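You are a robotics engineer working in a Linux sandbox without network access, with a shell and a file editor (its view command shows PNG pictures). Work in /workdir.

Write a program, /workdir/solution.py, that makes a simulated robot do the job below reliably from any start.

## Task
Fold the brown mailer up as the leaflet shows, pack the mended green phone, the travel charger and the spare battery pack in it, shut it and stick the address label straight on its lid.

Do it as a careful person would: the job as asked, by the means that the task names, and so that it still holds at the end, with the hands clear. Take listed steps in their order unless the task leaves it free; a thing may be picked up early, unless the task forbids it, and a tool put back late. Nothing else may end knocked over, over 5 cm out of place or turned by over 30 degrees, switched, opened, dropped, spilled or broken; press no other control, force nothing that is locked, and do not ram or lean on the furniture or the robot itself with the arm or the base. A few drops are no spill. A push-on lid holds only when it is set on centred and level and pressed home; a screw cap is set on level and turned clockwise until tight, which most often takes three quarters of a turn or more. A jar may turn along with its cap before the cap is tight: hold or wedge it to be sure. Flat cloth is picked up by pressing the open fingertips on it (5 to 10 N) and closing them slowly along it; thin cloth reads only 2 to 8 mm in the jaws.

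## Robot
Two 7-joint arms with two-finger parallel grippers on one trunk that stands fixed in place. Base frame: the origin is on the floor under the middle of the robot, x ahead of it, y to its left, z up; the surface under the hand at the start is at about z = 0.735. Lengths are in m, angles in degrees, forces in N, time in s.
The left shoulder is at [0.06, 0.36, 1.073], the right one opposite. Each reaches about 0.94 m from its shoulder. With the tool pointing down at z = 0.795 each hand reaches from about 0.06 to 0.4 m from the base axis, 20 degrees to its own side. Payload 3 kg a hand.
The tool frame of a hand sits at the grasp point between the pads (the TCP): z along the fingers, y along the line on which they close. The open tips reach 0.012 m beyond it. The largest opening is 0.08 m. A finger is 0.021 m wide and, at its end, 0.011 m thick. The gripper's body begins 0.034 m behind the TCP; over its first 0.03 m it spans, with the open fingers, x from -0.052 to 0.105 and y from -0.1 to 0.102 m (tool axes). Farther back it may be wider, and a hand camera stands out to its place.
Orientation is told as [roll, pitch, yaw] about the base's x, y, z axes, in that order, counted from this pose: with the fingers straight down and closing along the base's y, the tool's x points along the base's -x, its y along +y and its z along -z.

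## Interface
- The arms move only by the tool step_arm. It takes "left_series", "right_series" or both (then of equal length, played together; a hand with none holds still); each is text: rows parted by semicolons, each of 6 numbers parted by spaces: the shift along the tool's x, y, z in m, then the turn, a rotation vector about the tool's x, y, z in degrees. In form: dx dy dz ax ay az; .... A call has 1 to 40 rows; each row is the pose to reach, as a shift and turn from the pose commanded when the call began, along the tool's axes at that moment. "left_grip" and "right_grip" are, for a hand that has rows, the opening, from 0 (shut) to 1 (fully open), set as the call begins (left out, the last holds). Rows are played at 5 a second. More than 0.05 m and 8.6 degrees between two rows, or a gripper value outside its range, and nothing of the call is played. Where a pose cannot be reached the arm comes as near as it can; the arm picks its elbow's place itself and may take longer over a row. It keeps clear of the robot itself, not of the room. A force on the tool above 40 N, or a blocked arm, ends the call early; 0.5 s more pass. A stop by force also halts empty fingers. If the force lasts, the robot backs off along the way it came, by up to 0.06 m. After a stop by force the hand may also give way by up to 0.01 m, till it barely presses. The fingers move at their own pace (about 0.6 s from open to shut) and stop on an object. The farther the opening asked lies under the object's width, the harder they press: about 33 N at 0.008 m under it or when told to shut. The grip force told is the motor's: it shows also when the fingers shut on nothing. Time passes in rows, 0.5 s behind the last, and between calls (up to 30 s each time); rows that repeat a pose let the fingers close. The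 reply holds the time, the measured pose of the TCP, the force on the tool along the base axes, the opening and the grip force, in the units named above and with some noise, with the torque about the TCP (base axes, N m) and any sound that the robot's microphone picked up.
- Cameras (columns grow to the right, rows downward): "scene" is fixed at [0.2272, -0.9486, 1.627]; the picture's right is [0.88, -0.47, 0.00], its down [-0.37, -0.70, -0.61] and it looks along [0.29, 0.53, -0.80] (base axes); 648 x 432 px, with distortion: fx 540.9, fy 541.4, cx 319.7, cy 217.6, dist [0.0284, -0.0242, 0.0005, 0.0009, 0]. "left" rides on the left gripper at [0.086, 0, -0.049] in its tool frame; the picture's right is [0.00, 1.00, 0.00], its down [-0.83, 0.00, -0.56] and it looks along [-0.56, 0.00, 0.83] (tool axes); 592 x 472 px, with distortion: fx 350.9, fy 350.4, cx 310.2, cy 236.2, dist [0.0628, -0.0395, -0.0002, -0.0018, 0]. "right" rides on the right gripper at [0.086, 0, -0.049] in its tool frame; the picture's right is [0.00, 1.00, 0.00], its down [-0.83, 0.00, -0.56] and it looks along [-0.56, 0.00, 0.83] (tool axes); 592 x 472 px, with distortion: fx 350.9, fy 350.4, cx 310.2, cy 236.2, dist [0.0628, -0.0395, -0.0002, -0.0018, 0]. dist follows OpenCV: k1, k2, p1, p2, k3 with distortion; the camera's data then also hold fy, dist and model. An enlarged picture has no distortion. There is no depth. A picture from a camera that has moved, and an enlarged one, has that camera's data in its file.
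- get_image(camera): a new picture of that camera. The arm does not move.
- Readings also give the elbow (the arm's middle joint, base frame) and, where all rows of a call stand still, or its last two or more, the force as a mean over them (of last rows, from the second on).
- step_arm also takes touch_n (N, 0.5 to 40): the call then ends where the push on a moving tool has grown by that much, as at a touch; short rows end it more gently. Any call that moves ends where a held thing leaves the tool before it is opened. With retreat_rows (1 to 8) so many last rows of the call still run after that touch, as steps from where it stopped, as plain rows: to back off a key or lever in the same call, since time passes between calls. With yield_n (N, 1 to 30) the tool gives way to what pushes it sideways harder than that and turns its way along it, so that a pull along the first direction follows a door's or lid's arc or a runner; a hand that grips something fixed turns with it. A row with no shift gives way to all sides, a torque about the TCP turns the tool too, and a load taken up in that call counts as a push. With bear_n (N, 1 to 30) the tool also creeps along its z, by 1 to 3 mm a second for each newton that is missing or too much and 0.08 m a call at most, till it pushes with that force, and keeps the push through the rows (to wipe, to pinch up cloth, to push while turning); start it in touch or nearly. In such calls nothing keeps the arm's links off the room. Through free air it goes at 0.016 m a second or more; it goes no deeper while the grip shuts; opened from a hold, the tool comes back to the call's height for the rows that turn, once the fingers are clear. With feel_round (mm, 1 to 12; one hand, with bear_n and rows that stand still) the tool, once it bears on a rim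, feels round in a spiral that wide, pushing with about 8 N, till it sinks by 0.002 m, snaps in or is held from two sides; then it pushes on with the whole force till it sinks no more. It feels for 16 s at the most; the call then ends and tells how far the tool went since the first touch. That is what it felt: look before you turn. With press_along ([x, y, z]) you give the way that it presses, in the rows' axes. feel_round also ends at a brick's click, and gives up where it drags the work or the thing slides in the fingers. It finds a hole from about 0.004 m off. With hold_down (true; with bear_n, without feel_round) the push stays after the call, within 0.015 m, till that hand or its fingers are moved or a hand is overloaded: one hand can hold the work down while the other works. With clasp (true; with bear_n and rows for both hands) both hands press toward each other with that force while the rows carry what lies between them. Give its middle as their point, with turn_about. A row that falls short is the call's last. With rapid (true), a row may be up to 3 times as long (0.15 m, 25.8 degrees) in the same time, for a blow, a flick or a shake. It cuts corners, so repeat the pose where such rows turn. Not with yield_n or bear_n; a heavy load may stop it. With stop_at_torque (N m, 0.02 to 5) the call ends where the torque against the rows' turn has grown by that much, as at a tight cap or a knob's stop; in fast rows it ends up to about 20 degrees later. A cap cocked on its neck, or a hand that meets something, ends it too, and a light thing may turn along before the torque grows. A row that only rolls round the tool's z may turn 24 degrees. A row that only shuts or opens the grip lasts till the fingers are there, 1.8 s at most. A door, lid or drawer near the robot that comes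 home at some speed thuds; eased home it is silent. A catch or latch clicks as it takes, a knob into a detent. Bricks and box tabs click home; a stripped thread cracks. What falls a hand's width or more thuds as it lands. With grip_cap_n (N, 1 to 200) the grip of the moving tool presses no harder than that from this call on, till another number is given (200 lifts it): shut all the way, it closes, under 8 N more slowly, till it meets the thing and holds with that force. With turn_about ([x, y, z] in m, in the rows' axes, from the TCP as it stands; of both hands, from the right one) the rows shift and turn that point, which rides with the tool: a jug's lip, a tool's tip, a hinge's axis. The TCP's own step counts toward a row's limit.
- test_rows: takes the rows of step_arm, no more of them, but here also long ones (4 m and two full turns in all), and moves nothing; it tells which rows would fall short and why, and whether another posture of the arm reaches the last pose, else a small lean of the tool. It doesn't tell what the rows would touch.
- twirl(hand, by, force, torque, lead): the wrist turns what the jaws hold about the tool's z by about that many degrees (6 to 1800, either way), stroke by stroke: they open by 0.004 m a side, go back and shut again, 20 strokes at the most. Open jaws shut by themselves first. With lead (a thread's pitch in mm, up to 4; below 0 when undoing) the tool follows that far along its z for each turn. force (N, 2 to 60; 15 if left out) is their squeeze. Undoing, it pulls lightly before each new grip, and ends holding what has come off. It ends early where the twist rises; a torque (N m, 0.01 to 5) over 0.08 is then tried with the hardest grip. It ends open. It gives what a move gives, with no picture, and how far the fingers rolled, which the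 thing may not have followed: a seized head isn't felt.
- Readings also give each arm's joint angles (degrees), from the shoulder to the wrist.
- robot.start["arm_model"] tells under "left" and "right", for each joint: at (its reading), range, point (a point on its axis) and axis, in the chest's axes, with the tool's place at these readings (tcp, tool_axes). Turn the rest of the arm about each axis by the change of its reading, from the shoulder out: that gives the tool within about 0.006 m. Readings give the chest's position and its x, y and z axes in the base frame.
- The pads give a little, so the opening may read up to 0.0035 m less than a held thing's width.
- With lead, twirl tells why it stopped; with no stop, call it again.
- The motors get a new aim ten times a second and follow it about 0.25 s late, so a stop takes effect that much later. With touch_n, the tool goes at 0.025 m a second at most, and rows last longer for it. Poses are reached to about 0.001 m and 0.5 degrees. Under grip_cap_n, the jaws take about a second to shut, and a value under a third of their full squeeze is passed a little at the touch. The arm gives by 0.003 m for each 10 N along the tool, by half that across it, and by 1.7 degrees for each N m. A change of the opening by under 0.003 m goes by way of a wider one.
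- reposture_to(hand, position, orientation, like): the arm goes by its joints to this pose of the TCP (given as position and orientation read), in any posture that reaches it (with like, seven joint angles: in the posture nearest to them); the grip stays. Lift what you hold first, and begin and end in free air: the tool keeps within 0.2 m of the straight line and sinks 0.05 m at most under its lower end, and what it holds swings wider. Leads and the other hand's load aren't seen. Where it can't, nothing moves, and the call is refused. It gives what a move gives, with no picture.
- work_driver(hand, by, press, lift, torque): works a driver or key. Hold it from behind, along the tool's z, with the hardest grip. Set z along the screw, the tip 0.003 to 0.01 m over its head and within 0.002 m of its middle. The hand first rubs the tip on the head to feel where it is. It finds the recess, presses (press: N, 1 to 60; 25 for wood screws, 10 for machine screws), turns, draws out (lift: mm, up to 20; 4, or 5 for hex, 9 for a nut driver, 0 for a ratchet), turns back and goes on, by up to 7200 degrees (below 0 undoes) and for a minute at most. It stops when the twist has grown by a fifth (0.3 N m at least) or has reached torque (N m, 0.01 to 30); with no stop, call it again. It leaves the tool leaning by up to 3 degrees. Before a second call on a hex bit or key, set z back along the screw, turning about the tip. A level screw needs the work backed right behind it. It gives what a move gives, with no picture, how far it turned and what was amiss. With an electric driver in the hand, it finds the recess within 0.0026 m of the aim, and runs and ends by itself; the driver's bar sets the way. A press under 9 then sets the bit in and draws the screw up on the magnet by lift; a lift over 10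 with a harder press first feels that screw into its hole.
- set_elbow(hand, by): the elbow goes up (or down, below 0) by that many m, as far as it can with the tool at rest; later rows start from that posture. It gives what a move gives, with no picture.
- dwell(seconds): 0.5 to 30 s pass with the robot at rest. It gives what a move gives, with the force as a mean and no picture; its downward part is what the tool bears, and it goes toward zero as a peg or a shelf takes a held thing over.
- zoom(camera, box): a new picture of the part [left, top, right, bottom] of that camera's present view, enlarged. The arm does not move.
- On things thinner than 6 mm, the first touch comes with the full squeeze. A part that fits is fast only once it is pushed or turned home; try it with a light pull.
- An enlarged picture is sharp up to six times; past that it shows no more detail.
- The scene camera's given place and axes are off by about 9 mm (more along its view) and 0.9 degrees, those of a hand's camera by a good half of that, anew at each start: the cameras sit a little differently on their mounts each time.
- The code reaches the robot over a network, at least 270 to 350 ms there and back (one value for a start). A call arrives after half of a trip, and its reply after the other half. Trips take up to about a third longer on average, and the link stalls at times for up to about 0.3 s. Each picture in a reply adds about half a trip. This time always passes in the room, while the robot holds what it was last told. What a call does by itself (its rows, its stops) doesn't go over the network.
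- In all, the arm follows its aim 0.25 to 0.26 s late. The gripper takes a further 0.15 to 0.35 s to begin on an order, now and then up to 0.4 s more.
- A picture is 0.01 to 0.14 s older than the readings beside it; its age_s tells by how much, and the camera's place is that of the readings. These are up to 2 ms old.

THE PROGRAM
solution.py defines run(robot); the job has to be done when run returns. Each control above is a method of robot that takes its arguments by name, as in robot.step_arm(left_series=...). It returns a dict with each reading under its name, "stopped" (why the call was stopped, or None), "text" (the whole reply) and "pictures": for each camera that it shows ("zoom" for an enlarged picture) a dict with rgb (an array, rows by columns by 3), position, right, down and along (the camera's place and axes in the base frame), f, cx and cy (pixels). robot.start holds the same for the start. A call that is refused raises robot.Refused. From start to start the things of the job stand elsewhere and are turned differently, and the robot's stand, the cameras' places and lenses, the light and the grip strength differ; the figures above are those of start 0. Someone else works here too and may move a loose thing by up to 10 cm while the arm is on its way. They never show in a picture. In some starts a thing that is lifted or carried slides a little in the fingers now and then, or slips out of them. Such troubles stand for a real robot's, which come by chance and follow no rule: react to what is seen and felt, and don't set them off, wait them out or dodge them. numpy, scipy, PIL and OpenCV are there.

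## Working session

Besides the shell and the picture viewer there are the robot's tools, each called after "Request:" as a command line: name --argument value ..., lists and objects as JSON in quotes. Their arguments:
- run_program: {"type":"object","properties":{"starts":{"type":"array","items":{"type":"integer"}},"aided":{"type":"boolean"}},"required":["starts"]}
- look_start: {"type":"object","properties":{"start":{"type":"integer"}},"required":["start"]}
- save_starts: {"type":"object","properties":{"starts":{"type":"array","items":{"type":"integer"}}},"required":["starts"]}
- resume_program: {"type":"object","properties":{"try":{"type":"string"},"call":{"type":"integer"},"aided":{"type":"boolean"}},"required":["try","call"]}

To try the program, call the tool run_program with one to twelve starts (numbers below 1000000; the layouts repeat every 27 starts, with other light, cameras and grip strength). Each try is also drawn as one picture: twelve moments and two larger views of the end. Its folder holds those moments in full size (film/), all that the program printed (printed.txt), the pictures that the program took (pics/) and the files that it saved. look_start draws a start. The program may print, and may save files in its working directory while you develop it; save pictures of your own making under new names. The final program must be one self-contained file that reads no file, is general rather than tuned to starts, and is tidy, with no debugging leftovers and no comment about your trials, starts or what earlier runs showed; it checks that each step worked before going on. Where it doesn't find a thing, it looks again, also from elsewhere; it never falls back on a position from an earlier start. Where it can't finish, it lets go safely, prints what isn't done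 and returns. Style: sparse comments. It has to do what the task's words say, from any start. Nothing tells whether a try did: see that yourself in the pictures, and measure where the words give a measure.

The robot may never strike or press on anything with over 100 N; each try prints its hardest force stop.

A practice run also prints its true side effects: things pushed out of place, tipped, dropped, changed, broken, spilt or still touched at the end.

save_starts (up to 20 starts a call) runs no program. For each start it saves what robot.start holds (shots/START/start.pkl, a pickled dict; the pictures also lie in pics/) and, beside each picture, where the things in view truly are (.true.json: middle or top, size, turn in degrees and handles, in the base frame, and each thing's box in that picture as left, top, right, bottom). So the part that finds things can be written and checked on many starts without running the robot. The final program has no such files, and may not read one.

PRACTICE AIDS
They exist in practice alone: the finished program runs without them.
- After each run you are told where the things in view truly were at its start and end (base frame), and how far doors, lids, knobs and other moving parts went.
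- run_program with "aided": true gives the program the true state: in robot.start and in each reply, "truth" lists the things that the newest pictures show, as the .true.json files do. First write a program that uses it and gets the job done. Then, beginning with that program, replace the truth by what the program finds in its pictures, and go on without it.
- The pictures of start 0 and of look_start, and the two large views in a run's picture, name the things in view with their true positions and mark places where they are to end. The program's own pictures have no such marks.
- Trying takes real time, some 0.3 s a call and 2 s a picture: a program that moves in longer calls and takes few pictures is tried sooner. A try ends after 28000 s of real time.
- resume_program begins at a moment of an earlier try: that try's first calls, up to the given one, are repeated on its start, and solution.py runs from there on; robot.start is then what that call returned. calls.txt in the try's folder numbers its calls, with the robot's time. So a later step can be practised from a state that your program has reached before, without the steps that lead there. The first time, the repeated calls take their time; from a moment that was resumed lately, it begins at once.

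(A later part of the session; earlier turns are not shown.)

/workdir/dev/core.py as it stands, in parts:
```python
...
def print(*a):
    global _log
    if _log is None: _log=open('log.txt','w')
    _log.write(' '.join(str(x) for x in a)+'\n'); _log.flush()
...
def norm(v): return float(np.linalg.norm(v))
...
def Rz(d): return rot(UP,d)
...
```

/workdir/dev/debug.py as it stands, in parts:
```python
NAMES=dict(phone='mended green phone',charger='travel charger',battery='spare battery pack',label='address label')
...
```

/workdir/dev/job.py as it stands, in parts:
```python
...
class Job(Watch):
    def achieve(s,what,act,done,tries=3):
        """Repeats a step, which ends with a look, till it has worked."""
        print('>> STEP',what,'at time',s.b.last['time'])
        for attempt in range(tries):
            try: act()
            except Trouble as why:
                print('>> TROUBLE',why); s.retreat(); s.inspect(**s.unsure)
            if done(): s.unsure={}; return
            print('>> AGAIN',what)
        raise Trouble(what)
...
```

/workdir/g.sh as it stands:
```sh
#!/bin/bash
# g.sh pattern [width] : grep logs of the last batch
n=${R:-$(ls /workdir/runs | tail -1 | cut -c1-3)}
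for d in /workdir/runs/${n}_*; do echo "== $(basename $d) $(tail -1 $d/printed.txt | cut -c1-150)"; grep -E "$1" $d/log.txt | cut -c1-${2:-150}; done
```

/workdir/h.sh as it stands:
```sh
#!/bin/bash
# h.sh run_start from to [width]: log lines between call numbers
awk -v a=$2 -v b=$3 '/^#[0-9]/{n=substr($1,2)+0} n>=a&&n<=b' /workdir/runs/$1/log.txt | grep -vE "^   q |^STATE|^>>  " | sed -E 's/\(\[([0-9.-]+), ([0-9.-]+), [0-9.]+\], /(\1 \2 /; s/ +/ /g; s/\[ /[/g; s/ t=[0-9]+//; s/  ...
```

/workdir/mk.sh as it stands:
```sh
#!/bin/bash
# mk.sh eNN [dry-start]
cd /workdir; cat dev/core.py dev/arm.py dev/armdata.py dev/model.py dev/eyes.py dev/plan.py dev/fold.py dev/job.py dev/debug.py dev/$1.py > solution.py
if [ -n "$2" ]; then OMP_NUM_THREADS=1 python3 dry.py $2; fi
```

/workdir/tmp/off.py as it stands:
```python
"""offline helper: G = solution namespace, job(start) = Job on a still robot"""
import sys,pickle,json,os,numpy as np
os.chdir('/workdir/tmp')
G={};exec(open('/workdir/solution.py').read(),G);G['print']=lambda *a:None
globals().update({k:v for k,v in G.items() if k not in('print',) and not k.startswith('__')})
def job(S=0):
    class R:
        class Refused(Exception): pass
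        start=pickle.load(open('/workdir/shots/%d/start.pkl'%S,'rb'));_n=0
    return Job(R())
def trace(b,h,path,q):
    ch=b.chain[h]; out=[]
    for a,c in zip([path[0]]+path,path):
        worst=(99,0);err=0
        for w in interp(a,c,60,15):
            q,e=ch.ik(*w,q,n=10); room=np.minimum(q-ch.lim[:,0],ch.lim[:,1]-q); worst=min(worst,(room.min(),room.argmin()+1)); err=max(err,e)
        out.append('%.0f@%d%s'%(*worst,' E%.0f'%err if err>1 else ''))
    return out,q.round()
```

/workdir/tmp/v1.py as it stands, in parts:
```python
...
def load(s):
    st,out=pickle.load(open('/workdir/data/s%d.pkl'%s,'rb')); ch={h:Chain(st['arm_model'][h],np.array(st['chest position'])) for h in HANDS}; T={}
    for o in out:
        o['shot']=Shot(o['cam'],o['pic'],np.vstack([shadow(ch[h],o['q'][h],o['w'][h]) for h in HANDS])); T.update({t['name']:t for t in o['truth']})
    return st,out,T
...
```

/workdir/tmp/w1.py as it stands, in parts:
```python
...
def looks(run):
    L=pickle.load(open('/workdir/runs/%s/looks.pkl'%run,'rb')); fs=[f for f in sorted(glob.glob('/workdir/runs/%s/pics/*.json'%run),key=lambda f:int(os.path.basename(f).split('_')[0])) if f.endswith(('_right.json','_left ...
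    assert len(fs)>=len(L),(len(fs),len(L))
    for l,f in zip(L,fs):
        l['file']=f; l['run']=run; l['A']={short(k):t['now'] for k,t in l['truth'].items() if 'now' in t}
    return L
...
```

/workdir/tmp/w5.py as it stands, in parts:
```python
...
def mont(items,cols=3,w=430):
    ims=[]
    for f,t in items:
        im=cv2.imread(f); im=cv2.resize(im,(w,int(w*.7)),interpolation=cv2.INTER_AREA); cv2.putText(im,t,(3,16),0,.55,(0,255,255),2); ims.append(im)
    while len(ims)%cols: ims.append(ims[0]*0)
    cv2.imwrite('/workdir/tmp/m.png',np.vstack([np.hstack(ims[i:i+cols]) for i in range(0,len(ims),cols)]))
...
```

Request:
resume_program --try "093_start3" --call 191 --aided true

```text
start 3: the program ran to its end; ended at 459 s after 22 calls; force stops 0; side effects: pk box right side is still touched; pk box right inner is still touched; picture: runs/095_start3/film.png
truly, at the start (base frame, m): brown mailer middle [0.608, -0.251, 0.738], turned 135.0 degrees; mended green phone middle [0.678, -0.736, 0.743], turned 92.0 degrees; brown mailer inside top [0.605, -0.254, 0.74], turned 135.0 degrees; travel charger middle [0.537, -0.718, 0.745], turned -96.0 degrees; spare battery pack middle [0.502, -0.609, 0.743], turned -108.0 degrees; address label middle [0.58, 0.013, 0.81], turned -89.0 degrees; label feeder middle [0.623, 0.014, 0.772], turned -89.0 degrees; brown mailer tuck flap middle [0.438, -0.419, 0.738], turned to -0.0 degrees (shut 90.0, open 0.0); brown mailer right front ear middle [0.586, -0.114, 0.738], turned to -0.0 degrees (shut 90.0, open 0.0); brown mailer lid middle [0.493, -0.365, 0.738], turned to -0.0 degrees (shut 90.0, open 0.0); brown mailer left lid wing middle [0.566, -0.439, 0.738], turned to 0.0 degrees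 (shut 90.0, open 0.0); pressure plate middle [0.705, 0.17, 0.749], turned -90.0 degrees; thumb nut middle [0.565, 0.155, 0.744], turned 90.0 degrees; brown mailer front wall middle [0.666, -0.193, 0.738], turned to 0.0 degrees (shut 90.0, open 0.0); brown mailer right outer wall middle [0.52, -0.163, 0.738], turned to -0.0 degrees (shut 90.0, open 0.0); brown mailer right lid wing middle [0.419, -0.291, 0.738], turned to 0.0 degrees (shut 90.0, open 0.0)
truly, at the end (base frame, m): brown mailer middle [0.58, -0.232, 0.738], turned 159.0 degrees; mended green phone middle [0.477, -0.861, 0.743], turned 93.0 degrees; brown mailer inside top [0.579, -0.236, 0.74], turned 159.0 degrees; travel charger middle [0.537, -0.718, 0.745], turned -96.0 degrees; spare battery pack middle [0.598, -0.841, 0.743], turned -108.0 degrees; address label middle [0.58, 0.013, 0.81], turned -89.0 degrees; brown mailer right wall top middle [0.433, -0.175, 0.738], turned to 0.6 degrees (shut 90.0, open 0.0); brown mailer right outer wall middle [0.465, -0.187, 0.738], turned to -0.1 degrees (shut 90.0, open 0.0); brown mailer right inner wall middle [0.403, -0.163, 0.738], turned to -0.5 degrees (shut 90.0, open 0.0); brown mailer back wall middle [0.561, -0.281, 0.769], turned to 87.1 degrees (shut 90.0, open 0.0); brown mailer right front ear middle [0.497, -0.137, 0.767], turned to -9.3 degrees (shut 90.0, open 0.0); brown mailer right back ear middle [0.455, -0.245, 0.767], turned to -13.1 degrees (shut 90.0, open 0.0); brown mailer lid middle [0.56, -0.285, 0.849], turned to -0.2 degrees (shut 90.0, open 0.0); brown mailer left back ear middle [0.663, -0.327, 0.767], turned to -13.1 degrees (shut 90.0, open 0.0); brown mailer left lid wing middle [0.657, -0.323, 0.849], turned to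 0.4 degrees (shut 90.0, open 0.0); brown mailer right lid wing middle [0.461, -0.253, 0.849], turned to -15.9 degrees (shut 90.0, open 0.0)
truly, parts that move: brown mailer tuck flap turns from 90 (shut) to 0 (open) degrees: -0 at the start, -0 to 41 on the way, 25.3 at the end; brown mailer right front ear turns from 90 (shut) to 0 (open) degrees: -0 at the start, -9.3 to -0 on the way, -9.3 at the end; brown mailer lid turns from 90 (shut) to 0 (open) degrees: -0 at the start, -7.5 to 14.3 on the way, -0.2 at the end; brown mailer left lid wing turns from 90 (shut) to 0 (open) degrees: 0 at the start, 0 to 0.4 on the way, 0.4 at the end; brown mailer front wall turns from 90 (shut) to 0 (open) degrees: 0 at the start, 0 to 84.1 on the way, 84.1 at the end; brown mailer right outer wall turns from 90 (shut) to 0 (open) degrees: -0 at the start, -0.1 to -0 on the way, -0.1 at the end; brown mailer right lid wing turns from 90 (shut) to 0 (open) degrees: 0 at the start, -35.5 to 0.4 on the way, -15.9 at the end; brown mailer right wall top turns from 90 (shut) to 0 (open) degrees: 0.3 at the start, 0.3 to 0.6 on the way, 0.6 at the end
```

```bash
cd /workdir; cut -c1-150 runs/095*/log.txt; cat tmp/w5.py
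```

```text
#3 t=411 r [-15.1 254.8  70. ] err [-0.1  0.8 -0.1] 0.2 F [ 0.1  0.8 -1. ] w 0.0 g 239 
>> BW 20 FW=84 L=7 TF=32 ([0.58, -0.232, 0.739], 158.0, 0)
#5 t=416 r [-14.4 136.8 182.5] err [0.6 1.9 0.1] 0.0 F [-0.5  2.2  0.8] w 0.0 g 194 
>> !BW 70 FW=84 L=13 TF=38 ([0.58, -0.232, 0.738], 158.0, 0)
#7 t=420 r [-13.9 -13.9 180.6] err [ 1.1 -0.4  1.9] 0.2 F [ 1.  -0.6  4.3] w 0.0 g 122 
>> !BW 115 FW=84 L=14 TF=41 ([0.58, -0.232, 0.738], 158.0, 0)
#9 t=424 r [-15.8 183.   94.3] err [-0.8  0.3  0.6] 0.2 F [ 0.4 -0.7 -0.1] w 0.0 g 197 
>> !BW 40 BW=44 TF=25 ([0.58, -0.232, 0.738], 158.0, 0)
#11 t=430 r [-14.8  51.8  63.9] err [ 0.2 -1.3  4.5] 0.7 F [ 1.9 -1.2 14.9] w 0.0 g 82 
>> !BW 105 BW=103 ([0.58, -0.232, 0.738], 158.0, 0)
#13 t=434 r [-14.7  33.3  51. ] err [0.3 2.3 0.5] 0.2 F [-0.6  3.5  1.9] w 0.0 g 64 
#14 t=436 r [-14.9  22.6  44.1] err [0.1 3.  1.9] 0.3 F [3.2 9.7 8.3] w 0.0 g 56 
   wall 141.6
#15 t=438 r [-14.7  20.3  42.5] err [0.3 3.3 2.9] 0.2 F [ 3.7 10.8  9.8] w 0.0 g 55 
   wall 144.5
#16 t=440 r [-15.1  18.8  40.7] err [-0.1  3.9  4.3] 0.2 F [ 4.6 11.  12. ] w 0.0 g 54 
   wall 147.0
#17 t=442 r [-15.   17.2  38.5] err [0.  4.  5.5] 0.3 F [ 6.1 12.1 16.8] w 0.0 g 53 
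   wall 149.9
#18 t=443 r [-15.1  16.2  37. ] err [-0.1  3.4  5. ] 0.4 F [ 6.4 10.8 17. ] w 0.0 g 53 
   wall 151.8
>> BW bent BW=150 FW=84 L=-7 LBE=-32 RBE=-32 RLW=-36 ([0.58, -0.232, 0.738], 159.0, 0)
#20 t=447 r [-13.7 109.8  53.6] err [ 1.3 -3.3 -5.8] 0.4 F [ 0.3 -0.4 -0.2] w 0.0 g 122 
>> BW rest BW=87 LBE=-13 RLW=-16 ([0.58, -0.232, 0.738], 159.0, 0)
>> end BW=87 LBE=-13 RLW=-16 ([0.58, -0.232, 0.738], 159.0, 0)
import sys,glob,os,re,cv2,numpy as np
def pics(run,pat):
    """zoom pictures that go with the rep lines that match"""
    fs=[f for f in sorted(glob.glob('/workdir/runs/%s/pics/*_zoom.png'%run),key=lambda f:int(os.path.basename(f).split('_')[0]))]
    reps=[l for l in open('/workdir/runs/%s/log.txt'%run) if l.startswith('>> ') and not re.match('>> (STEP|SEE|TROUBLE|AGAIN|FAILED|END|LEFT|held)',l)]
    assert len(fs)==len(reps),(len(fs),len(reps))
    return [(f,l[3:16]) for f,l in zip(fs,reps) if re.match(pat,l[3:])]
def mont(items,cols=3,w=430):
    ims=[]
    for f,t in items:
        im=cv2.imread(f); im=cv2.resize(im,(w,int(w*.7)),interpolation=cv2.INTER_AREA); cv2.putText(im,t,(3,16),0,.55,(0,255,255),2); ims.append(im)
    while len(ims)%cols: ims.append(ims[0]*0)
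    cv2.imwrite('/workdir/tmp/m.png',np.vstack([np.hstack(ims[i:i+cols]) for i in range(0,len(ims),cols)]))
if __name__=='__main__':
    a=sys.argv[1:]; mont([p for r,pat,n in zip(a[::3],a[1::3],a[2::3]) for p in pics(r,pat)[:int(n)]])
```

```bash
cd /workdir; for n in 0 1 10 13 16 18 2 5 6 7 9; do echo -n "$n: "; awk '/STEP folding the left/{f=1} f&&/^>> =/{print; exit}' runs/093_start$n/log.txt | cut -c1-110; done; python3 - <<'E'
import sys;sys.path.insert(0,'/workdir/tmp')
import w5,glob,os
fs=sorted(glob.glob('/workdir/runs/095_start3/pics/*_zoom.png'),key=lambda f:int(os.path.basename(f).split('_')[0]))[-8:]
w5.mont([(f,t) for f,t in zip(fs,'20 70 115 40 105 bent rest end'.split())][2:],3)
E
```

```text
0: >> = BW=82 FW=85 LBE=-15 LFE=-10 RLW=-3 TF=25 ([0.544, -0.412, 0.738], 78.0, 0)
1: >> = BW=80 FW=85 LFE=-11 TF=24 ([0.545, -0.37, 0.738], 78.0, 0)
10: >> = BW=82 FW=85 LBE=-12 LFE=-9 TF=25 ([0.517, -0.367, 0.738], 78.0, 0)
13: >> = BW=80 FW=85 LBE=-15 LFE=-12 RLW=-3 TF=25 ([0.545, -0.363, 0.738], 78.0, 0)
16: >> = BW=80 FW=85 LBE=-10 LFE=-10 TF=25 ([0.545, -0.42, 0.738], 78.0, 0)
18: >> = BW=82 FW=85 LBE=-13 LFE=-12 RLW=-3 TF=24 ([0.546, -0.417, 0.738], 78.0, 0)
2: >> = BW=82 FW=85 LBE=-15 LFE=-10 TF=24 ([0.546, -0.368, 0.738], 78.0, 0)
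5: >> = BW=79 FW=85 LBE=-12 LFE=-9 RLW=-4 TF=26 ([0.545, -0.415, 0.738], 78.0, 0)
6: >> = BW=79 FW=85 LBE=-13 LFE=-10 RLW=-3 TF=24 ([0.546, -0.364, 0.738], 78.0, 0)
7: >> = BW=79 FW=85 LFE=-10 TF=25 ([0.546, -0.367, 0.738], 78.0, 0)
9: >> = BW=79 FW=85 LBE=-11 LFE=-10 TF=24 ([0.546, -0.363, 0.738], 78.0, 0)
```

View /workdir/tmp/m.png

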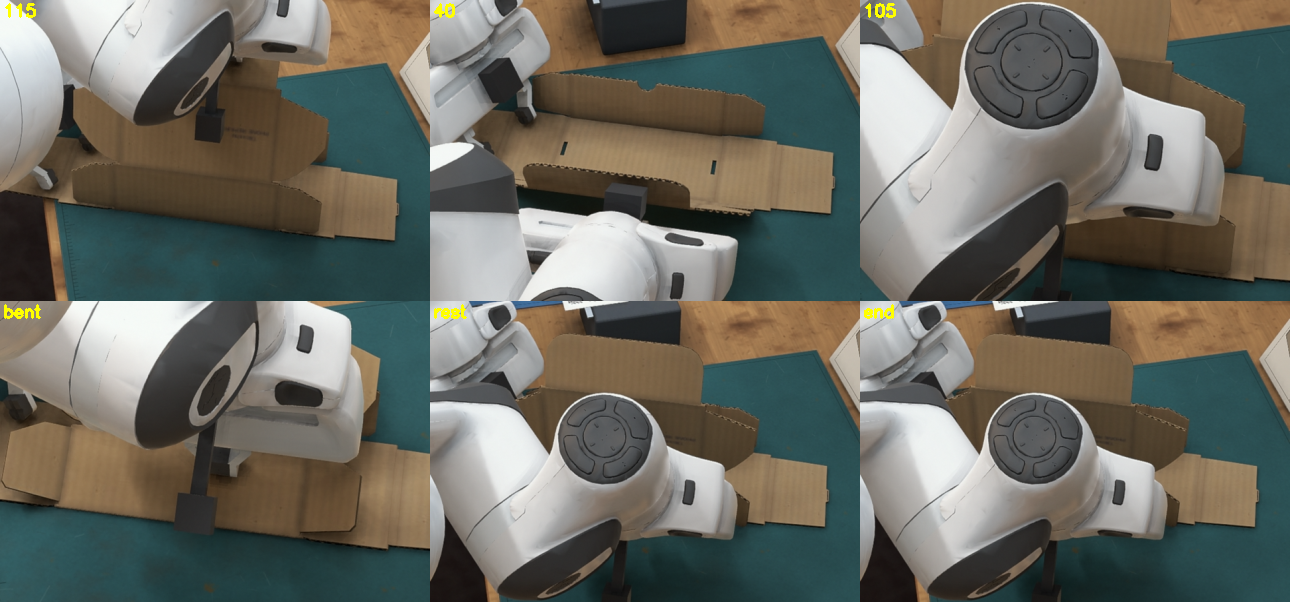

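```bash
cd /workdir; ./h.sh 093_start3 155 169 150 | head -30; grep -A1 -B1 "^#16[5-8] " runs/093_start3/log.txt | cut -c1-150; sed -n '160,170p' runs/093_start3/calls.txt | tr '\n' ';'; echo 'def run(robot): Job(robot).rep("=",(0,0,0))' > dev/e29.py; ./mk.sh e29
```

```text
 support 0.98 261
>> = FW=84 (0.592 -0.238 158.0, 0)
>> SEE inspect #164 [590.2 -238.7] 157.9 err [0.2 0.2] -0.1 FW=85/84
>> SEE inspect #164 [ 590.2 -238.7] 157.9 err [0.2 0.2] -0.1 FW=85/84
#166 t=358 r [-42.3 285.  150.1] err [-0.3  0.   0.1] 0.4 F [0.6 0.4 0.9] w 39.6 g 565 
   q [-98.8  40.9  78.6 135.4 -55.7  51.   41.1] [-97.9  38.1  77.4 135.7 -52.6  49.   39. ]
#167 t=363 l [ 47.5 134.5 150.1] err [-0.5 -0.5  0.1] 0.3 F [-0.2  0.   0.3] w 0.0 g 59 
   q [ 27.   64.6  45.4  70.8 -43.1  34.8  -6.2] [ 27.2  63.8  44.2  71.6 -41.9  33.9  -6.4]
#168 t=364 l [ 47.2 134.5 130.1] err [-0.8 -0.5  0.1] 0.4 F [ 0.  -1.1  0.1] w 0.0 g 61 
#169 t=366 l [ 48.9 134.8  23.1] err [ 0.9 -0.2 -0.7] 0.1 F [-0.4  0.5 -0.2] w 69.4 g 109 
160 350.3 s step_arm;161 352.9 s reposture_to;162 354.2 s dwell;163 354.5 s get_image;164 355.2 s zoom;165 357.5 s reposture_to;166 363.3 s reposture_to;167 364.3 s step_arm;168 365.9 s step_arm;169 368.6 s step_arm;170 370.5 s step_arm;
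```

Request:
resume_program --try "093_start3" --call 171 --aided true

```text
start 3: the program ran to its end; ended at 366 s after 2 calls; force stops 0; side effects: pk box back is still touched; pk box lid is still touched; picture: runs/096_start3/film.png
truly, at the start (base frame, m): brown mailer middle [0.608, -0.251, 0.738], turned 135.0 degrees; mended green phone middle [0.678, -0.736, 0.743], turned 92.0 degrees; brown mailer inside top [0.605, -0.254, 0.74], turned 135.0 degrees; travel charger middle [0.537, -0.718, 0.745], turned -96.0 degrees; spare battery pack middle [0.502, -0.609, 0.743], turned -108.0 degrees; address label middle [0.58, 0.013, 0.81], turned -89.0 degrees; label feeder middle [0.623, 0.014, 0.772], turned -89.0 degrees; brown mailer tuck flap middle [0.438, -0.419, 0.738], turned to -0.0 degrees (shut 90.0, open 0.0); brown mailer right front ear middle [0.586, -0.114, 0.738], turned to -0.0 degrees (shut 90.0, open 0.0); brown mailer lid middle [0.493, -0.365, 0.738], turned to -0.0 degrees (shut 90.0, open 0.0); brown mailer left lid wing middle [0.566, -0.439, 0.738], turned to 0.0 degrees (shut 90.0, open 0.0); pressure plate middle [0.705, 0.17, 0.749], turned -90.0 degrees; thumb nut middle [0.565, 0.155, 0.744], turned 90.0 degrees; brown mailer front wall middle [0.666, -0.193, 0.738], turned to 0.0 degrees (shut 90.0, open 0.0); brown mailer right outer wall middle [0.52, -0.163, 0.738], turned to -0.0 degrees (shut 90.0, open 0.0); brown mailer right lid wing middle [0.419, -0.291, 0.738], turned to 0.0 degrees (shut 90.0, open 0.0)
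truly, at the end (base frame, m): brown mailer middle [0.581, -0.234, 0.739], turned 158.0 degrees; travel charger middle [0.537, -0.718, 0.745], turned -96.0 degrees; spare battery pack middle [0.598, -0.841, 0.743], turned -108.0 degrees; address label middle [0.58, 0.013, 0.81], turned -89.0 degrees; brown mailer lid middle [0.52, -0.385, 0.738], turned to 0.1 degrees (shut 90.0, open 0.0); brown mailer back wall middle [0.55, -0.31, 0.738], turned to 0.2 degrees (shut 90.0, open 0.0); brown mailer right lid wing middle [0.423, -0.345, 0.739], turned to 0.3 degrees (shut 90.0, open 0.0); brown mailer tuck flap middle [0.491, -0.456, 0.739], turned to 0.2 degrees (shut 90.0, open 0.0); brown mailer left lid wing middle [0.616, -0.424, 0.739], turned to 0.4 degrees (shut 90.0, open 0.0); brown mailer left back ear middle [0.655, -0.351, 0.739], turned to 0.4 degrees (shut 90.0, open 0.0); brown mailer right outer wall middle [0.466, -0.187, 0.739], turned to 0.1 degrees (shut 90.0, open 0.0); brown mailer front wall middle [0.601, -0.184, 0.769], turned to 84.1 degrees (shut 90.0, open 0.0); brown mailer right front ear middle [0.499, -0.138, 0.768], turned to -9.3 degrees (shut 90.0, open 0.0); brown mailer left outer wall middle [0.696, -0.281, 0.739], turned to 0.2 degrees (shut 90.0, open 0.0); brown mailer left wall top middle [0.727, -0.293, 0.739], turned to 0.0 degrees (shut 90.0, open 0.0); brown mailer left front ear middle [0.707, -0.223, 0.768], turned to -9.3 degrees (shut 90.0, open 0.0)
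truly, parts that move: brown mailer tuck flap turns from 90 (shut) to 0 (open) degrees: -0 at the start, -0 to 0.2 on the way, 0.2 at the end; brown mailer right front ear turns from 90 (shut) to 0 (open) degrees: -0 at the start, -26.1 to 0.1 on the way, -9.3 at the end; brown mailer lid turns from 90 (shut) to 0 (open) degrees: -0 at the start, -0 to 0.1 on the way, 0.1 at the end; brown mailer left lid wing turns from 90 (shut) to 0 (open) degrees: 0 at the start, 0 to 0.4 on the way, 0.4 at the end; brown mailer front wall turns from 90 (shut) to 0 (open) degrees: 0 at the start, -0.1 to 147.9 on the way, 84.1 at the end; brown mailer right outer wall turns from 90 (shut) to 0 (open) degrees: -0 at the start, -0.2 to 0.1 on the way, 0.1 at the end; brown mailer right lid wing turns from 90 (shut) to 0 (open) degrees: 0 at the start, 0 to 0.3 on the way, 0.3 at the end; brown mailer back wall turns from 90 (shut) to 0 (open) degrees: -0 at the start, -0.1 to 1.5 on the way, 0.2 at the end
```

```bash
cd /workdir; R=093 ./g.sh "TROUBLE|hover 0.[0-7]" 70 | tr '\n' '|' | sed 's/|==/\n/g; s/>> TROUBLE//g; s/stopped in row/sir/g; s/the force on the tool passed its/F/g' | cut -c1-330; for n in 0 1 2 3 5 6 7 9 10 13 16 18; do echo -n "$n: "; awk '/expect/{e=$0} /^>> SEE/&&e{print e,$0; e=""}' runs/093_start$n/log.txt | sed -E 's/[][]/ /g; s/>> SEE( WRONG)? inspect #//' | awk '{printf "#%s(%.0f,%.0f,%.0f) ",$5,$6-$2,$7-$3,($8-$4+540)%360-180}'; echo; done
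```

```text
== 093_start0 | sir 3 (right hand): the force on the tool passed|   hover 0.00 1.00| it has moved| sir 10 (right hand): the force on the tool passe| out of reach| out of reach
 093_start1 |   hover 0.00 1.00| it has moved|   hover 0.69 1.00| it has moved|   hover 0.75 1.00| sir 9 (right hand): the force on the tool passed| out of reach
 093_start10 | out of reach
 093_start13   d=np.degrees(d);d*=min(1,15/np.abs(d).max())| sir 5 (right hand): the force on the tool passed|   hover 0.45 1.00| it has moved|   hover 0.44 1.00
 093_start16 | sir 2 (left hand): the force on the tool passed | no click| no click
 093_start18 | out of reach
 093_start2 | sir 2 (left hand): the force on the tool passed | no click| no click
 093_start3 | sir 3 (left hand): the force on the tool passed | panel would not lift
 093_start5 |   hover 0.00 1.00| it has moved| sir 7 (right hand): the force on the tool passed| sir 9 (right hand): the force on the tool passed| out of reach
 093_start6 |   hover 0.00 1.00| it has moved|   hover 0.46 1.00| it has moved|   hover 0.42 1.00| out of reach
 093_start7   d=np.degrees(d);d*=min(1,15/np.abs(d).max())| slipped| slipped| sir 7 (right hand): the force on the tool passed| sir 7 (right hand): the force on the tool passed
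 093_start9 | out of reach|
0: #121(9,-10,-9) #147(8,-12,-16) #167(-3,-14,-3) #189(-7,-1,-0) #214(-8,0,1) #225(1,3,-0) 
1: #212(-6,-5,0) #224(-1,1,-0) #242(-4,-1,-1) 
2: #110(8,7,-0) #124(9,4,1) #143(-2,-21,4) #157(4,2,-0) #170(2,4,3) #186(-1,7,0) #197(-1,1,-0) 
3: #74(3,-6,0) #98(2,-5,-6) 
5: #100(-37,-17,-15) #126(-11,5,-0) #142(-1,-11,-2) #152(1,1,-0) 
6: #133(1,-7,1) #153(-8,1,1) 
7: #94(17,-7,-2) #105(-5,-7,1) #122(-5,2,-1) 
9: #90(9,9,0) #103(3,-0,0) #123(-9,20,3) 
10: #92(1,-0,2) #105(1,3,-0) #121(-8,-14,3) #139(2,5,2) #152(-1,8,0) 
13: #101(-1,2,1) #122(7,8,0) #143(-2,-14,5) #158(-5,3,-1) 
16: #72(9,-5,2) #91(5,6,1) #105(-10,8,2) 
18: #89(2,1,1) #101(4,4,-4) 
```

```bash
cd /workdir; for n in 0 1 5 6; do echo "== $n"; grep -E "item (batt|char|phone)|hover|STEP (pack|raising the front)|has moved" runs/093_start$n/log.txt | sed -E 's/ +/ /g; s/>> STEP //; s/ at time//; s/\(\[.*//; s/item //' | tr '\n' '|' | cut -c1-900; echo; grep -B3 "hover 0.00" runs/093_start$n/log.txt | cut -c1-40 | grep "^#"; done
```

```text
== 0
 battery [ 654.8 -724.8 80.5] | hover 0.94 1.00| charger [ 597.4 -620. 4.5] | hover 0.98 1.00| phone [ 543.1 -720.5 -79.5] | hover 0.92 1.00|raising the front wall 156.1|packing the battery 1167.8| battery [ 618.5 -828.4 79.5] | hover 0.00 1.00|>> TROUBLE it has moved| battery [ 618.5 -828.4 79.5] | battery [ 586.7 -778.2 81.5] | hover 0.95 1.00| battery [ 513. -367.8 0. ] |packing the charger 1280.0| charger [ 518.9 -907.8 4.5] | hover 0.92 1.00| charger [ 509. -317.8 0. ] |packing the phone 1336.2| phone [ 478.8 -786.4 -80. ] | hover 0.91 1.00| phone [ 514.6 -339.9 0. ] |

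#559 t=1210 r [495.3  65.4 239.6] err [ 
#560 t=1212 r [494.8  64.7  53.4] err [-
== 1
 phone [ 436.4 -705.9 26. ] | battery [ 822.7 -611.7 66.5] | hover 0.94 1.00| charger [ 570.7 -636.2 31.5] | hover 0.84 1.00| phone [ 436.3 -705.7 26. ] | hover 0.92 1.00| phone [ 681.6 -743.2 26. ] | hover 0.91 1.00| phone [ 682.6 -745.1 26. ] | hover 0.92 1.00| phone [ 680.6 -743.5 26. ] | hover 0.91 1.00| phone [ 681.1 -745. 26. ] | hover 0.92 1.00| phone [ 680.3 -744.2 26. ] | hover 0.00 1.00|>> TROUBLE it has moved| phone [ 721.1 -671.6 27.5] | phone [ 721.2 -671.5 27.5] | hover 0.92 1.00| phone [ 680.3 -744.6 27.5] | hover 0.92 1.00|raising the front wall 437.5|packing the battery 1243.1| battery [ 582.5 -806. 66. ] | hover 0.96 1.00| battery [ 512.9 -367.5 0. ] |packing the charger 1324.2| charger [ 461.3 -844.7 32.5] | hover 0.69 1.00|>> TROUBLE it has moved| charger [ 461.3 -844.7 32.5] | charger [ 461.1 -844.4 33. ] | hover 0.75 1.00| charger [ 507.6 -318.2 0. ] |packing the ph

#151 t=348 r [-390.6   94.5  151.6] err 
#152 t=350 r [-390.4   94.1   52.5] err 
== 5
 battery [ 638.3 -666.4 -69.5] | hover 0.93 1.00| charger [ 539.6 -669.7 -79. ] | hover 0.88 1.00| phone [ 424.4 -706.1 -87. ] | hover 0.90 1.00|raising the front wall 166.3|packing the battery 1045.0| battery [ 538.6 -852.5 -69.5] | hover 0.93 1.00| battery [ 513.2 -365.5 0. ] |packing the charger 1126.1| charger [ 618.7 -751.2 -79.5] | hover 0.00 1.00|>> TROUBLE it has moved| charger [ 618.7 -751.2 -79.5] |packing the phone 1155.7| phone [ 418.5 -806.4 -88. ] | hover 0.90 1.00| phone [ 515. -338.7 0. ] |

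#503 t=1138 r [419.9  72.7 240.4] err [-
#504 t=1140 r [420.1  71.7  55.2] err [ 
== 6
 phone [ 483.6 -635. 10. ] | battery [ 836.1 -607.7 -79. ] | hover 0.00 1.00|>> TROUBLE it has moved| battery [ 790.7 -690. -76.5] | charger [ 709.1 -617.6 78. ] | hover 0.46 1.00|>> TROUBLE it has moved| charger [ 709. -617.8 77.5] | phone [ 483.6 -635.4 10. ] | hover 0.94 1.00| battery [ 790.6 -690.1 -76.5] | hover 0.88 1.00| charger [ 709.5 -617.5 78. ] | hover 0.42 1.00|raising the front wall 268.7|packing the battery 1046.3| battery [ 686.6 -758.2 -76. ] | hover 0.92 1.00| battery [ 541.4 -367.4 0. ] |packing the charger 1131.0| charger [ 509.8 -778.2 79.5] | hover 0.86 1.00| charger [ 536.7 -317.5 0. ] |packing the phone 1180.0| phone [ 587.9 -859.9 10.5] | hover 0.88 1.00| phone [ 542.6 -340.1 0. ] |

#39 t=103 r [-239.    68.6  158.3] err [
#40 t=105 r [-238.7   69.7   58.9] err [
```

Request:
resume_program --try "093_start3" --call 168 --aided true

```text
start 3: the program ran to its end; ended at 359 s after 2 calls; force stops 0; side effects: none; picture: runs/097_start3/film.png
truly, at the start (base frame, m): brown mailer middle [0.608, -0.251, 0.738], turned 135.0 degrees; mended green phone middle [0.678, -0.736, 0.743], turned 92.0 degrees; brown mailer inside top [0.605, -0.254, 0.74], turned 135.0 degrees; travel charger middle [0.537, -0.718, 0.745], turned -96.0 degrees; spare battery pack middle [0.502, -0.609, 0.743], turned -108.0 degrees; address label middle [0.58, 0.013, 0.81], turned -89.0 degrees; label feeder middle [0.623, 0.014, 0.772], turned -89.0 degrees; brown mailer tuck flap middle [0.438, -0.419, 0.738], turned to -0.0 degrees (shut 90.0, open 0.0); brown mailer right front ear middle [0.586, -0.114, 0.738], turned to -0.0 degrees (shut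 90.0, open 0.0); brown mailer lid middle [0.493, -0.365, 0.738], turned to -0.0 degrees (shut 90.0, open 0.0); brown mailer left lid wing middle [0.566, -0.439, 0.738], turned to 0.0 degrees (shut 90.0, open 0.0); pressure plate middle [0.705, 0.17, 0.749], turned -90.0 degrees; thumb nut middle [0.565, 0.155, 0.744], turned 90.0 degrees; brown mailer front wall middle [0.666, -0.193, 0.738], turned to 0.0 degrees (shut 90.0, open 0.0); brown mailer right outer wall middle [0.52, -0.163, 0.738], turned to -0.0 degrees (shut 90.0, open 0.0); brown mailer right lid wing middle [0.419, -0.291, 0.738], turned to 0.0 degrees (shut 90.0, open 0.0)
truly, at the end (base frame, m): brown mailer middle [0.581, -0.234, 0.739], turned 158.0 degrees; travel charger middle [0.537, -0.718, 0.745], turned -96.0 degrees; spare battery pack middle [0.598, -0.841, 0.743], turned -108.0 degrees; address label middle [0.58, 0.013, 0.81], turned -89.0 degrees; brown mailer lid middle [0.52, -0.385, 0.739], turned to 0.1 degrees (shut 90.0, open 0.0); brown mailer back wall middle [0.55, -0.31, 0.738], turned to 0.2 degrees (shut 90.0, open 0.0); brown mailer right lid wing middle [0.423, -0.345, 0.739], turned to 0.2 degrees (shut 90.0, open 0.0); brown mailer tuck flap middle [0.491, -0.456, 0.739], turned to 0.2 degrees (shut 90.0, open 0.0); brown mailer left lid wing middle [0.616, -0.424, 0.739], turned to 0.4 degrees (shut 90.0, open 0.0); brown mailer right outer wall middle [0.466, -0.187, 0.739], turned to 0.1 degrees (shut 90.0, open 0.0); brown mailer left back ear middle [0.655, -0.351, 0.739], turned to 0.4 degrees (shut 90.0, open 0.0); brown mailer front wall middle [0.601, -0.184, 0.769], turned to 84.1 degrees (shut 90.0, open 0.0); brown mailer right front ear middle [0.499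, -0.138, 0.767], turned to -9.4 degrees (shut 90.0, open 0.0); brown mailer left outer wall middle [0.696, -0.281, 0.739], turned to 0.2 degrees (shut 90.0, open 0.0); brown mailer left wall top middle [0.727, -0.293, 0.739], turned to 0.0 degrees (shut 90.0, open 0.0); brown mailer left front ear middle [0.707, -0.222, 0.767], turned to -9.3 degrees (shut 90.0, open 0.0)
truly, parts that move: brown mailer tuck flap turns from 90 (shut) to 0 (open) degrees: -0 at the start, -0 to 0.2 on the way, 0.2 at the end; brown mailer right front ear turns from 90 (shut) to 0 (open) degrees: -0 at the start, -26.1 to 0.1 on the way, -9.4 at the end; brown mailer lid turns from 90 (shut) to 0 (open) degrees: -0 at the start, -0 to 0.1 on the way, 0.1 at the end; brown mailer left lid wing turns from 90 (shut) to 0 (open) degrees: 0 at the start, 0 to 0.4 on the way, 0.4 at the end; brown mailer front wall turns from 90 (shut) to 0 (open) degrees: 0 at the start, -0.1 to 147.9 on the way, 84.1 at the end; brown mailer right outer wall turns from 90 (shut) to 0 (open) degrees: -0 at the start, -0.2 to 0.1 on the way, 0.1 at the end; brown mailer right lid wing turns from 90 (shut) to 0 (open) degrees: 0 at the start, 0 to 0.2 on the way, 0.2 at the end; brown mailer back wall turns from 90 (shut) to 0 (open) degrees: -0 at the start, -0.1 to 1.5 on the way, 0.2 at the end
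```

```bash
cd /workdir; awk '/STEP shutting/{f=1} f' runs/093_start0/log.txt | grep -v "   q \|STATE" | sed -E 's/ +/ /g; s/\[ /[/g; s/ t=[0-9]+//; s/ g [0-9]+//; s/ (LFE|RFE|LBE|RBE|LOW|ROW|LWT|RWT|LIW|RIW)=-?[0-9]+//g; s/\(\[([0-9.-]+), ([0-9.-]+), [0-9.]+\], /(\1 \2 /' | cut -c1-135 | head -52
```

```text
>> STEP shutting the lid at time 1387.3
#651 r [156.9 116.4 239.2] err [-0.2 0.1 -0.8] 0.2 F [-0.2 -0.5 -0.4] w 54.6 
#652 r [157. 116.5 157.5] err [-0.1 0.2 -0.1] 0.1 F [-0.5 0.2 0.2] w 59.7 
#653 r [120.8 101.3 99.9] err [0.8 -0.2 -0.2] 0.1 F [-0.3 0.3 -0.3] w 59.7 
#654 r [120.5 101.4 101.3] err [0.5 -0.1 1.2] 0.2 F [-0. -0.4 1.8] w 17.5 
#655 r [120. 92. 109.3] err [-0. 42.6 -9.8] 18.9 F [-0.6 0.3 0.5] w 15.8 stopped in row 5 (right hand): the held thing left the tool; t
#656 r [119.1 49.3 119.7] err [-0.9 -0.1 0.6] 0.2 F [-0.2 0.3 1.3] w 16.3 
#657 r [119. 49. 120.1] err [-0. -0.3 0.4] 0.4 F [-0.6 -1.5 1.6] w 7.8 
 support 0.94 172
>> = BW=85 FW=84 L=4 RLW=-8 TF=20 (0.507 -0.343 -91.0, 0)
>> SEE held True #659 [506.8 -339.8] -89.1 err [-1. 1.6] 1.8 BW=83/85 FW=61/84 L=14/4
>> wing held BW=85 FW=84 L=4 RLW=-8 TF=20 (0.508 -0.343 -91.0, 0)
#662 l [-157. 42.4 240.2] err [0.1 0.2 0.2] 0.2 F [0.5 -0.6 -0.2] w 0.0 
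#663 l [-158.3 44.8 174.9] err [-1.2 2.5 -2.9] 0.1 F [-0.5 0.2 0.2] w 60.0 
#664 l [-122.2 50.8 116.4] err [-2.2 0.3 -2.6] 0.1 F [0.1 -1. 0.2] w 60.0 
#665 l [-122.2 50.6 116.6] err [-2.2 0.1 -2.4] 0.1 F [-0.2 0.4 0.4] w 5.3 
>> wing held LLW=4 (0.514 -0.345 -87.0, 0)
#667 l [-88.6 13.3 114.1] err [0. -0.2 0.3] 0.3 F [-0.7 -0.4 -1.3] w 5.5 
>> wing turned L=12 LLW=72 (0.514 -0.347 -87.0, 0)
#669 l [-113.1 28.5 117.1] err [-0.4 0. 1.2] 0.2 F [-0.2 -1.2 0.1] w 5.1 
#670 l [-132. 10. 151.3] err [0. 0.7 -0.4] 0.3 F [0.1 -0.2 -0.8] w 24.2 
>> wing free L=12 LLW=30 (0.514 -0.347 -87.0, 0)
#672 l [-187.9 16.9 225.3] err [-0.7 0.1 -0.3] 0.2 F [0.3 0.3 0.9] w 24.2 
#673 l [-223.3 50.8 169.4] err [0.1 0.3 -0.3] 0.3 F [-0. -0.3 -0.5] w 24.2 
#674 l [-146.9 56.1 121.5] err [-1.5 0.7 1.1] 0.3 F [0.5 0.3 0.6] w 30.2 
#675 l [-78.1 48. 117.4] err [-12.7 8.5 -0.7] 1.7 F [-25.7 2.7 2.1] w 30.6 
>> wing pushed L=11 LLW=116 RLW=-9 (0.525 -0.352 -95.0, 0)
#677 l [-78.1 56.2 118.8] err [-12.7 7.7 -0.6] 1.0 F [-25. 2.5 2.8] w 0.6 
>> wing squeezed L=8 LLW=116 RLW=-7 (0.527 -0.355 -92.0, 0)
#679 r [99.4 11.8 116.4] err [10.8 -1.6 2.6] 1.5 F [22.8 -4.3 9. ] w 10.2 
>> wing turned L=5 LLW=118 RLW=70 (0.511 -0.351 -102.0, 0)
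#681 r [116.6 26.8 117.4] err [3.8 -1.7 1.5] 0.8 F [10.9 -4.4 1.8] w 7.8 
#682 r [132. 11. 151.8] err [-0. 1.8 0.1] 0.4 F [0.1 1.2 -0.4] w 23.8 
>> wing free LLW=89 RLW=35 TF=14 (0.507 -0.368 -97.0, 0)
#684 r [187.7 18.6 224.8] err [0.5 1.7 -0.8] 0.2 F [-0.3 0.3 0.7] w 23.8 
#685 r [223.1 50.5 169.6] err [-0.4 0.1 -0.1] 0.3 F [0.1 0.4 0. ] w 23.8 
#686 r [145.1 53. 121.3] err [-0.3 -2.4 0.9] 0.2 F [0.8 -0.2 -0.4] w 29.5 
#687 r [76.6 39.7 120.5] err [11.2 0.1 2.4] 0.9 F [20. -3. 7.4] w 29.8 
>> wing pushed LLW=123 RLW=154 TF=14 (0.508 -0.356 -97.0, 1)
#689 r [72.5 49.9 121.9] err [7.1 1.4 2.5] 1.1 F [17.1 0.2 4.5] w 10.5 
>> wing squeezed LLW=161 RLW=172 TF=14 (0.513 -0.353 -94.0, 2)
#691 r [69.4 40.1 119.3] err [4. 0.6 1.2] 0.3 F [8.3 -1.1 1.2] w 34.9 
#692 r [153. 51. 120.2] err [-0.5 0.6 0.5] 0.2 F [-0.5 0.4 0.2] w 34.4 
>> wing rest L=-9 LLW=131 RLW=96 TF=14 (0.512 -0.347 -100.0, 0)
#694 r [182.2 31.5 183. ] err [-1.2 1.1 3.3] 0.3 F [-0.9 -0.1 -0.3] w 34.4 
#695 r [182.3 32.6 271.6] err [-1.1 2.2 1.6] 0.3 F [0.3 -0.2 0. ] w 34.4 
 detour [68.4 41.1 9.1 -20.5 -32.5 -29.4 -19.1 -1.6 23. 54.4 92.2 135.3]
#696 r [91.3 -25.4 360.9] err [-1.1 2.8 -0.6] 0.2 F [-0.4 0.5 -1.1] w 34.4 
#697 r [-39.8 -26.5 361.5] err [0.4 -0.3 0. ] 0.3 F [-0.8 0.4 -0.8] w 34.4 
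#698 r [-0. -21.4 302.6] err [0.4 0.3 -0.3] 0.1 F [-0.4 0.3 0.2] w 34.4 
 support 0.59 238
 support 0.80 245
```

```bash
cd /workdir; for n in 1 6 9 13 18 5 7; do echo "== $n"; awk '/STEP shutting/{f=1} /AGAIN|STEP stick/{if(f)exit} f' runs/093_start$n/log.txt | grep -E "^>> (wing|flap|lid|held)" | sed -E 's/ (LFE|RFE|LBE|RBE|LOW|ROW|LWT|RWT|LIW|RIW|FW|TF)=-?[0-9]+//g; s/\(\[0\.([0-9]+), -0\.([0-9]+), [0-9.]+\], (-[0-9]+).0, ([0-9]+)\)/(\1 \2 \3 \4)/; s/>> //; s/wing //; s/LW=//g; s/W=//' | tr '\n' '|' | cut -c1-620; echo; done
```

```text
== 1
held B86 L=12 (518 344 -88 0)|held (519 343 -88 0)|turned L=12 L76 R-3 (519 343 -88 0)|free L=11 L30 R-3 (52 343 -88 0)|pushed L=11 L141 (52 343 -88 0)|squeezed L=10 L172 R-3 (521 342 -88 0)|turned L=10 L172 R77 (521 342 -89 0)|free B88 L=9 L172 R39 (521 342 -88 0)|pushed L=9 L172 R139 (521 342 -88 0)|squeezed L=9 L172 R172 (521 343 -89 0)|rest L=8 L172 R93 (522 343 -88 0)|flap folded B89 L=10 L172 R93 (526 344 -87 0)|rest B89 L=9 L104 R93 (524 345 -86 0)|lid 24 B89 L=25 L103 R93 (524 345 -86 0)|lid 45 B89 L=45 L103 R93 (524 345 -86 0)|lid 66 B89 L=66 R93 (525 345 -86 0)|lid 80 B89 L=74 R93 (525 345 -86 0)|lid 90

== 6
held B84 L=13 R-4 (546 348 -89 0)|held L4 R-5 (547 347 -89 0)|turned L=12 L74 (545 35 -87 0)|free L=12 L31 (545 35 -87 0)|pushed L=12 L140 (545 35 -88 0)|squeezed L=12 L172 R-3 (547 348 -88 0)|turned L=11 L172 R81 (546 348 -89 0)|free B86 L=11 L172 R41 (547 348 -88 0)|pushed L=11 L172 R143 (547 348 -88 0)|squeezed L=11 L172 R172 (547 348 -88 0)|rest L=10 L172 R93 (547 348 -88 0)|flap folded B87 L=11 L172 R93 (55 349 -87 0)|rest B88 L=10 L104 R93 (548 35 -85 0)|lid 24 B88 L=26 L103 R93 (548 35 -85 0)|lid 45 B88 L=46 L103 R93 (548 35 -85 0)|lid 66 B88 L=68 L103 R93 (549 35 -85 0)|lid 80 B88 L=81 L103 R93 (549 35 -8

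== 9
held B84 L=14 R-4 (517 34 -89 0)|held L4 (515 34 -88 0)|turned L=13 L75 (515 342 -87 0)|free L=13 L33 (514 342 -87 0)|pushed L=13 L141 (515 342 -87 0)|squeezed L=12 L172 (516 341 -87 0)|turned L=12 L172 R78 (515 34 -87 0)|free B86 L=11 L172 R39 (516 341 -86 0)|pushed L=11 L172 R141 (517 342 -86 0)|squeezed L=12 L172 R172 (516 341 -87 0)|rest L=10 L172 R94 (517 342 -86 0)|flap folded B86 L=12 L172 R94 (52 342 -85 0)|rest B87 L=11 L104 R94 (517 344 -82 0)|lid 24 B87 L=26 L103 R94 (517 344 -82 0)|lid 45 B87 L=47 L103 R94 (517 344 -82 0)|lid 66 B87 L=69 L103 R94 (518 344 -83 0)|lid 80 B87 L=82 R94 (518 344 -83 0)|lid

== 13
held B85 L=6 R-6 (534 339 -89 0)|held (541 34 -87 0)|turned L=12 L72 (539 343 -84 0)|free L=11 L29 (539 342 -85 0)|pushed L=11 L136 (541 342 -86 0)|squeezed L=10 L172 (541 341 -85 0)|turned L=10 L172 R84 (537 34 -88 0)|free B88 L=9 L172 R40 (538 34 -88 0)|pushed L=9 L172 R144 (539 34 -87 0)|squeezed L=9 L172 R172 (539 34 -87 0)|rest L=9 L172 R94 (539 34 -88 0)|flap folded B89 L=10 L172 R94 (54 34 -87 0)|rest B89 L=9 L104 R94 (539 34 -87 0)|lid 24 B89 L=25 L103 R94 (539 34 -87 0)|lid 45 B89 L=47 L103 R94 (54 34 -87 0)|lid 66 B89 L=66 L103 R94 (544 34 -87 0)|lid 80 B90 L=79 R94 (544 34 -87 0)|lid 90 B90 L=93 R94 (5

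== 18
held B86 L=12 R-3 (518 342 -88 1)|held L5 (518 343 -88 0)|turned L=12 L72 (517 343 -87 1)|free L=12 L32 (516 344 -86 0)|pushed L=12 L136 (517 345 -87 0)|squeezed L=11 L172 (516 345 -86 0)|turned L=11 L172 R80 (515 344 -87 0)|free B87 L=10 L172 R39 (516 345 -86 0)|pushed L=10 L172 R144 (517 344 -85 0)|squeezed L=10 L172 R172 (517 344 -86 0)|rest L=10 L172 R95 (517 345 -85 0)|flap folded B87 L=12 L172 R95 (521 345 -85 0)|rest B88 L=11 L104 R95 (517 348 -81 0)|lid 24 B88 L=27 L103 R95 (517 348 -81 0)|lid 45 B88 L=46 L103 R95 (517 348 -81 0)|lid 66 B88 L=68 L103 R95 (519 348 -82 0)|lid 80 B88 L=80 R95 (519 348 -82 0)

== 5
held B85 L=13 R-5 (518 343 -90 0)|held R-5 (519 344 -90 0)|turned L=13 L75 R-4 (516 345 -89 0)|free L=13 L30 R-4 (517 345 -89 0)|pushed L=12 L140 R-4 (518 345 -90 0)|squeezed L=12 L172 R-4 (519 345 -89 0)|turned L=11 L172 R81 (518 344 -89 0)|free B86 L=11 L172 R39 (519 345 -89 0)|pushed L=10 L172 R143 (519 345 -89 0)|squeezed L=11 L172 R172 (519 345 -89 0)|rest L=10 L172 R95 (519 345 -89 0)|flap folded B87 L=12 L172 R95 (523 346 -88 0)|rest B87 L=12 L104 R95 (521 347 -86 0)|lid 24 B87 L=28 L103 R95 (521 347 -86 0)|lid 45 B87 L=48 L103 R94 (522 347 -86 0)|lid 66 B87 L=68 L103 R94 (525 347 -86 0)|lid 80 B89 L=80 R9

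== 7
held B84 L=14 R-6 (52 344 -91 0)|held R-6 (52 345 -91 0)|turned L=12 L74 R-4 (518 346 -89 0)|free L=12 L30 R-4 (519 346 -90 0)|pushed L=12 L143 R-4 (519 346 -89 0)|squeezed L=12 L172 R-5 (521 345 -90 0)|turned L=11 L172 R80 (52 345 -90 0)|free B86 L=11 L172 R41 (522 345 -90 0)|pushed L=11 L172 R141 (521 345 -90 0)|squeezed L=11 L172 R172 (521 344 -91 0)|rest L=10 L172 R93 (523 345 -90 0)|flap folded B88 L=11 L172 R93 (527 346 -88 0)|rest B88 L=10 L104 R93 (524 347 -86 0)|lid 24 B88 L=24 L103 R93 (524 347 -86 0)|lid 45 B89 L=46 L103 R93 (524 347 -86 0)|lid 66 B89 L=67 L103 R93 (525 347 -86 0)|lid 80 B90 L=79 R93 (
```

```bash
cd /workdir; cat > tmp/i1.py <<'E'
from off import *
for n in sys.argv[2:]:
    L=pickle.load(open('/workdir/runs/%s_start%s/looks.pkl'%(sys.argv[1],n),'rb')); print('==',n); last=''
    for l in L:
        T=l['truth']
        if 'brown mailer' not in T or 'RIW' not in l['box']: continue
        m=T['brown mailer']; c=np.array(m['centre'])*1000; M=Rz(m['yaw']); o=''
        for k in('battery','charger','phone'):
            t=T.get(NAMES[k])
            if t:
                p=M.T@(np.array(t['centre'])*1000-c)
                if norm(p)<120: o+=' %s(%.0f %.0f %.0f|%.0f %d)'%(k[0],*p,(t['yaw']-m['yaw']+90)%180-90,t['tilt'])
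        if o and o!=last: print(' #%d'%l['n'],c[:2],m['yaw'],o); last=o
E
cd tmp; python3 i1.py 093 1 9 18 13
```

```text
== 1
 #583 [ 512. -339.] -85.0  b(28 -0 10|0 0)
 #626 [ 512. -339.] -85.0  b(28 -0 10|0 0) c(-22 8 12|0 0)
 #650 [ 512. -339.] -85.0  b(28 -0 10|0 0) c(-22 8 12|1 0) p(-1 1 31|-90 4)
 #663 [ 518. -344.] -88.0  b(26 -5 10|-2 0) c(-23 6 12|0 0) p(-2 0 30|84 4)
 #704 [ 524. -344.] -87.0  b(26 -13 10|-3 0) c(-19 -7 13|2 0) p(-4 -14 31|72 0)
 #730 [ 525. -345.] -86.0  b(26 -13 10|-2 0) c(-21 -8 12|3 0) p(-1 -12 31|74 4)
 #744 [ 546. -339.] -82.0  b(26 -14 10|-3 0) c(-19 -8 13|2 0) p(0 -13 31|81 4)
== 9
 #459 [ 510. -338.] -85.0  b(29 -1 10|0 0)
 #483 [ 510. -338.] -85.0  b(29 -1 10|0 0) c(-24 12 12|0 0)
 #508 [ 510. -338.] -85.0  b(29 -1 10|0 0) c(-24 11 13|0 0) p(4 4 30|-90 4)
 #523 [ 517. -340.] -89.0  b(29 2 10|0 0) c(-24 11 12|0 0) p(6 29 29|-90 8)
 #564 [ 519. -343.] -85.0  b(28 -8 9|0 0) c(-24 0 11|-1 0) p(5 26 26|-90 23)
 #591 [ 518. -344.] -83.0  b(29 -10 10|1 0) c(-22 -1 12|-1 0) p(6 26 25|-90 31)
 #643 [ 516. -342.] -83.0  b(29 -11 10|0 0) c(-22 -2 12|0 0) p(6 26 24|-90 34)
== 18
 #451 [ 512. -340.] -85.0  b(28 1 10|0 0)
 #475 [ 512. -340.] -85.0  b(28 1 10|0 0) c(-23 10 12|0 0)
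 #500 [ 512. -340.] -85.0  b(28 1 10|0 0) c(-23 10 12|0 0) p(0 5 31|-90 4)
 #513 [ 518. -342.] -88.0  b(26 -9 10|-2 1) c(-24 7 13|-1 1) p(-2 0 31|86 5)
 #554 [ 519. -346.] -84.0  b(26 -15 10|-2 0) c(-23 -2 12|0 0) p(-6 -9 30|75 1)
 #581 [ 519. -348.] -82.0  b(26 -15 10|-1 0) c(-22 -4 12|0 0) p(-5 -10 31|76 0)
== 13
 #542 [ 535. -342.] -85.0  b(24 2 10|0 0)
 #566 [ 535. -342.] -85.0  b(24 2 10|0 0) c(-26 9 12|0 0)
 #608 [ 535. -342.] -85.0  b(24 2 10|0 0) c(-26 9 13|0 0) p(-1 6 30|-89 4)
 #621 [ 534. -339.] -89.0  b(24 -1 10|-1 0) c(-26 5 12|0 0) p(-2 2 31|-89 4)
 #662 [ 540. -340.] -87.0  b(24 -8 10|-1 0) c(-26 -3 12|1 0) p(-4 -8 31|88 4)
 #689 [ 544. -340.] -87.0  b(25 -9 10|-1 0) c(-26 -4 13|2 0) p(-6 -10 31|83 4)
 #748 [ 543. -339.] -87.0  b(25 -9 10|-1 0) c(-26 -4 13|2 0) p(-9 -10 31|77 1)
```

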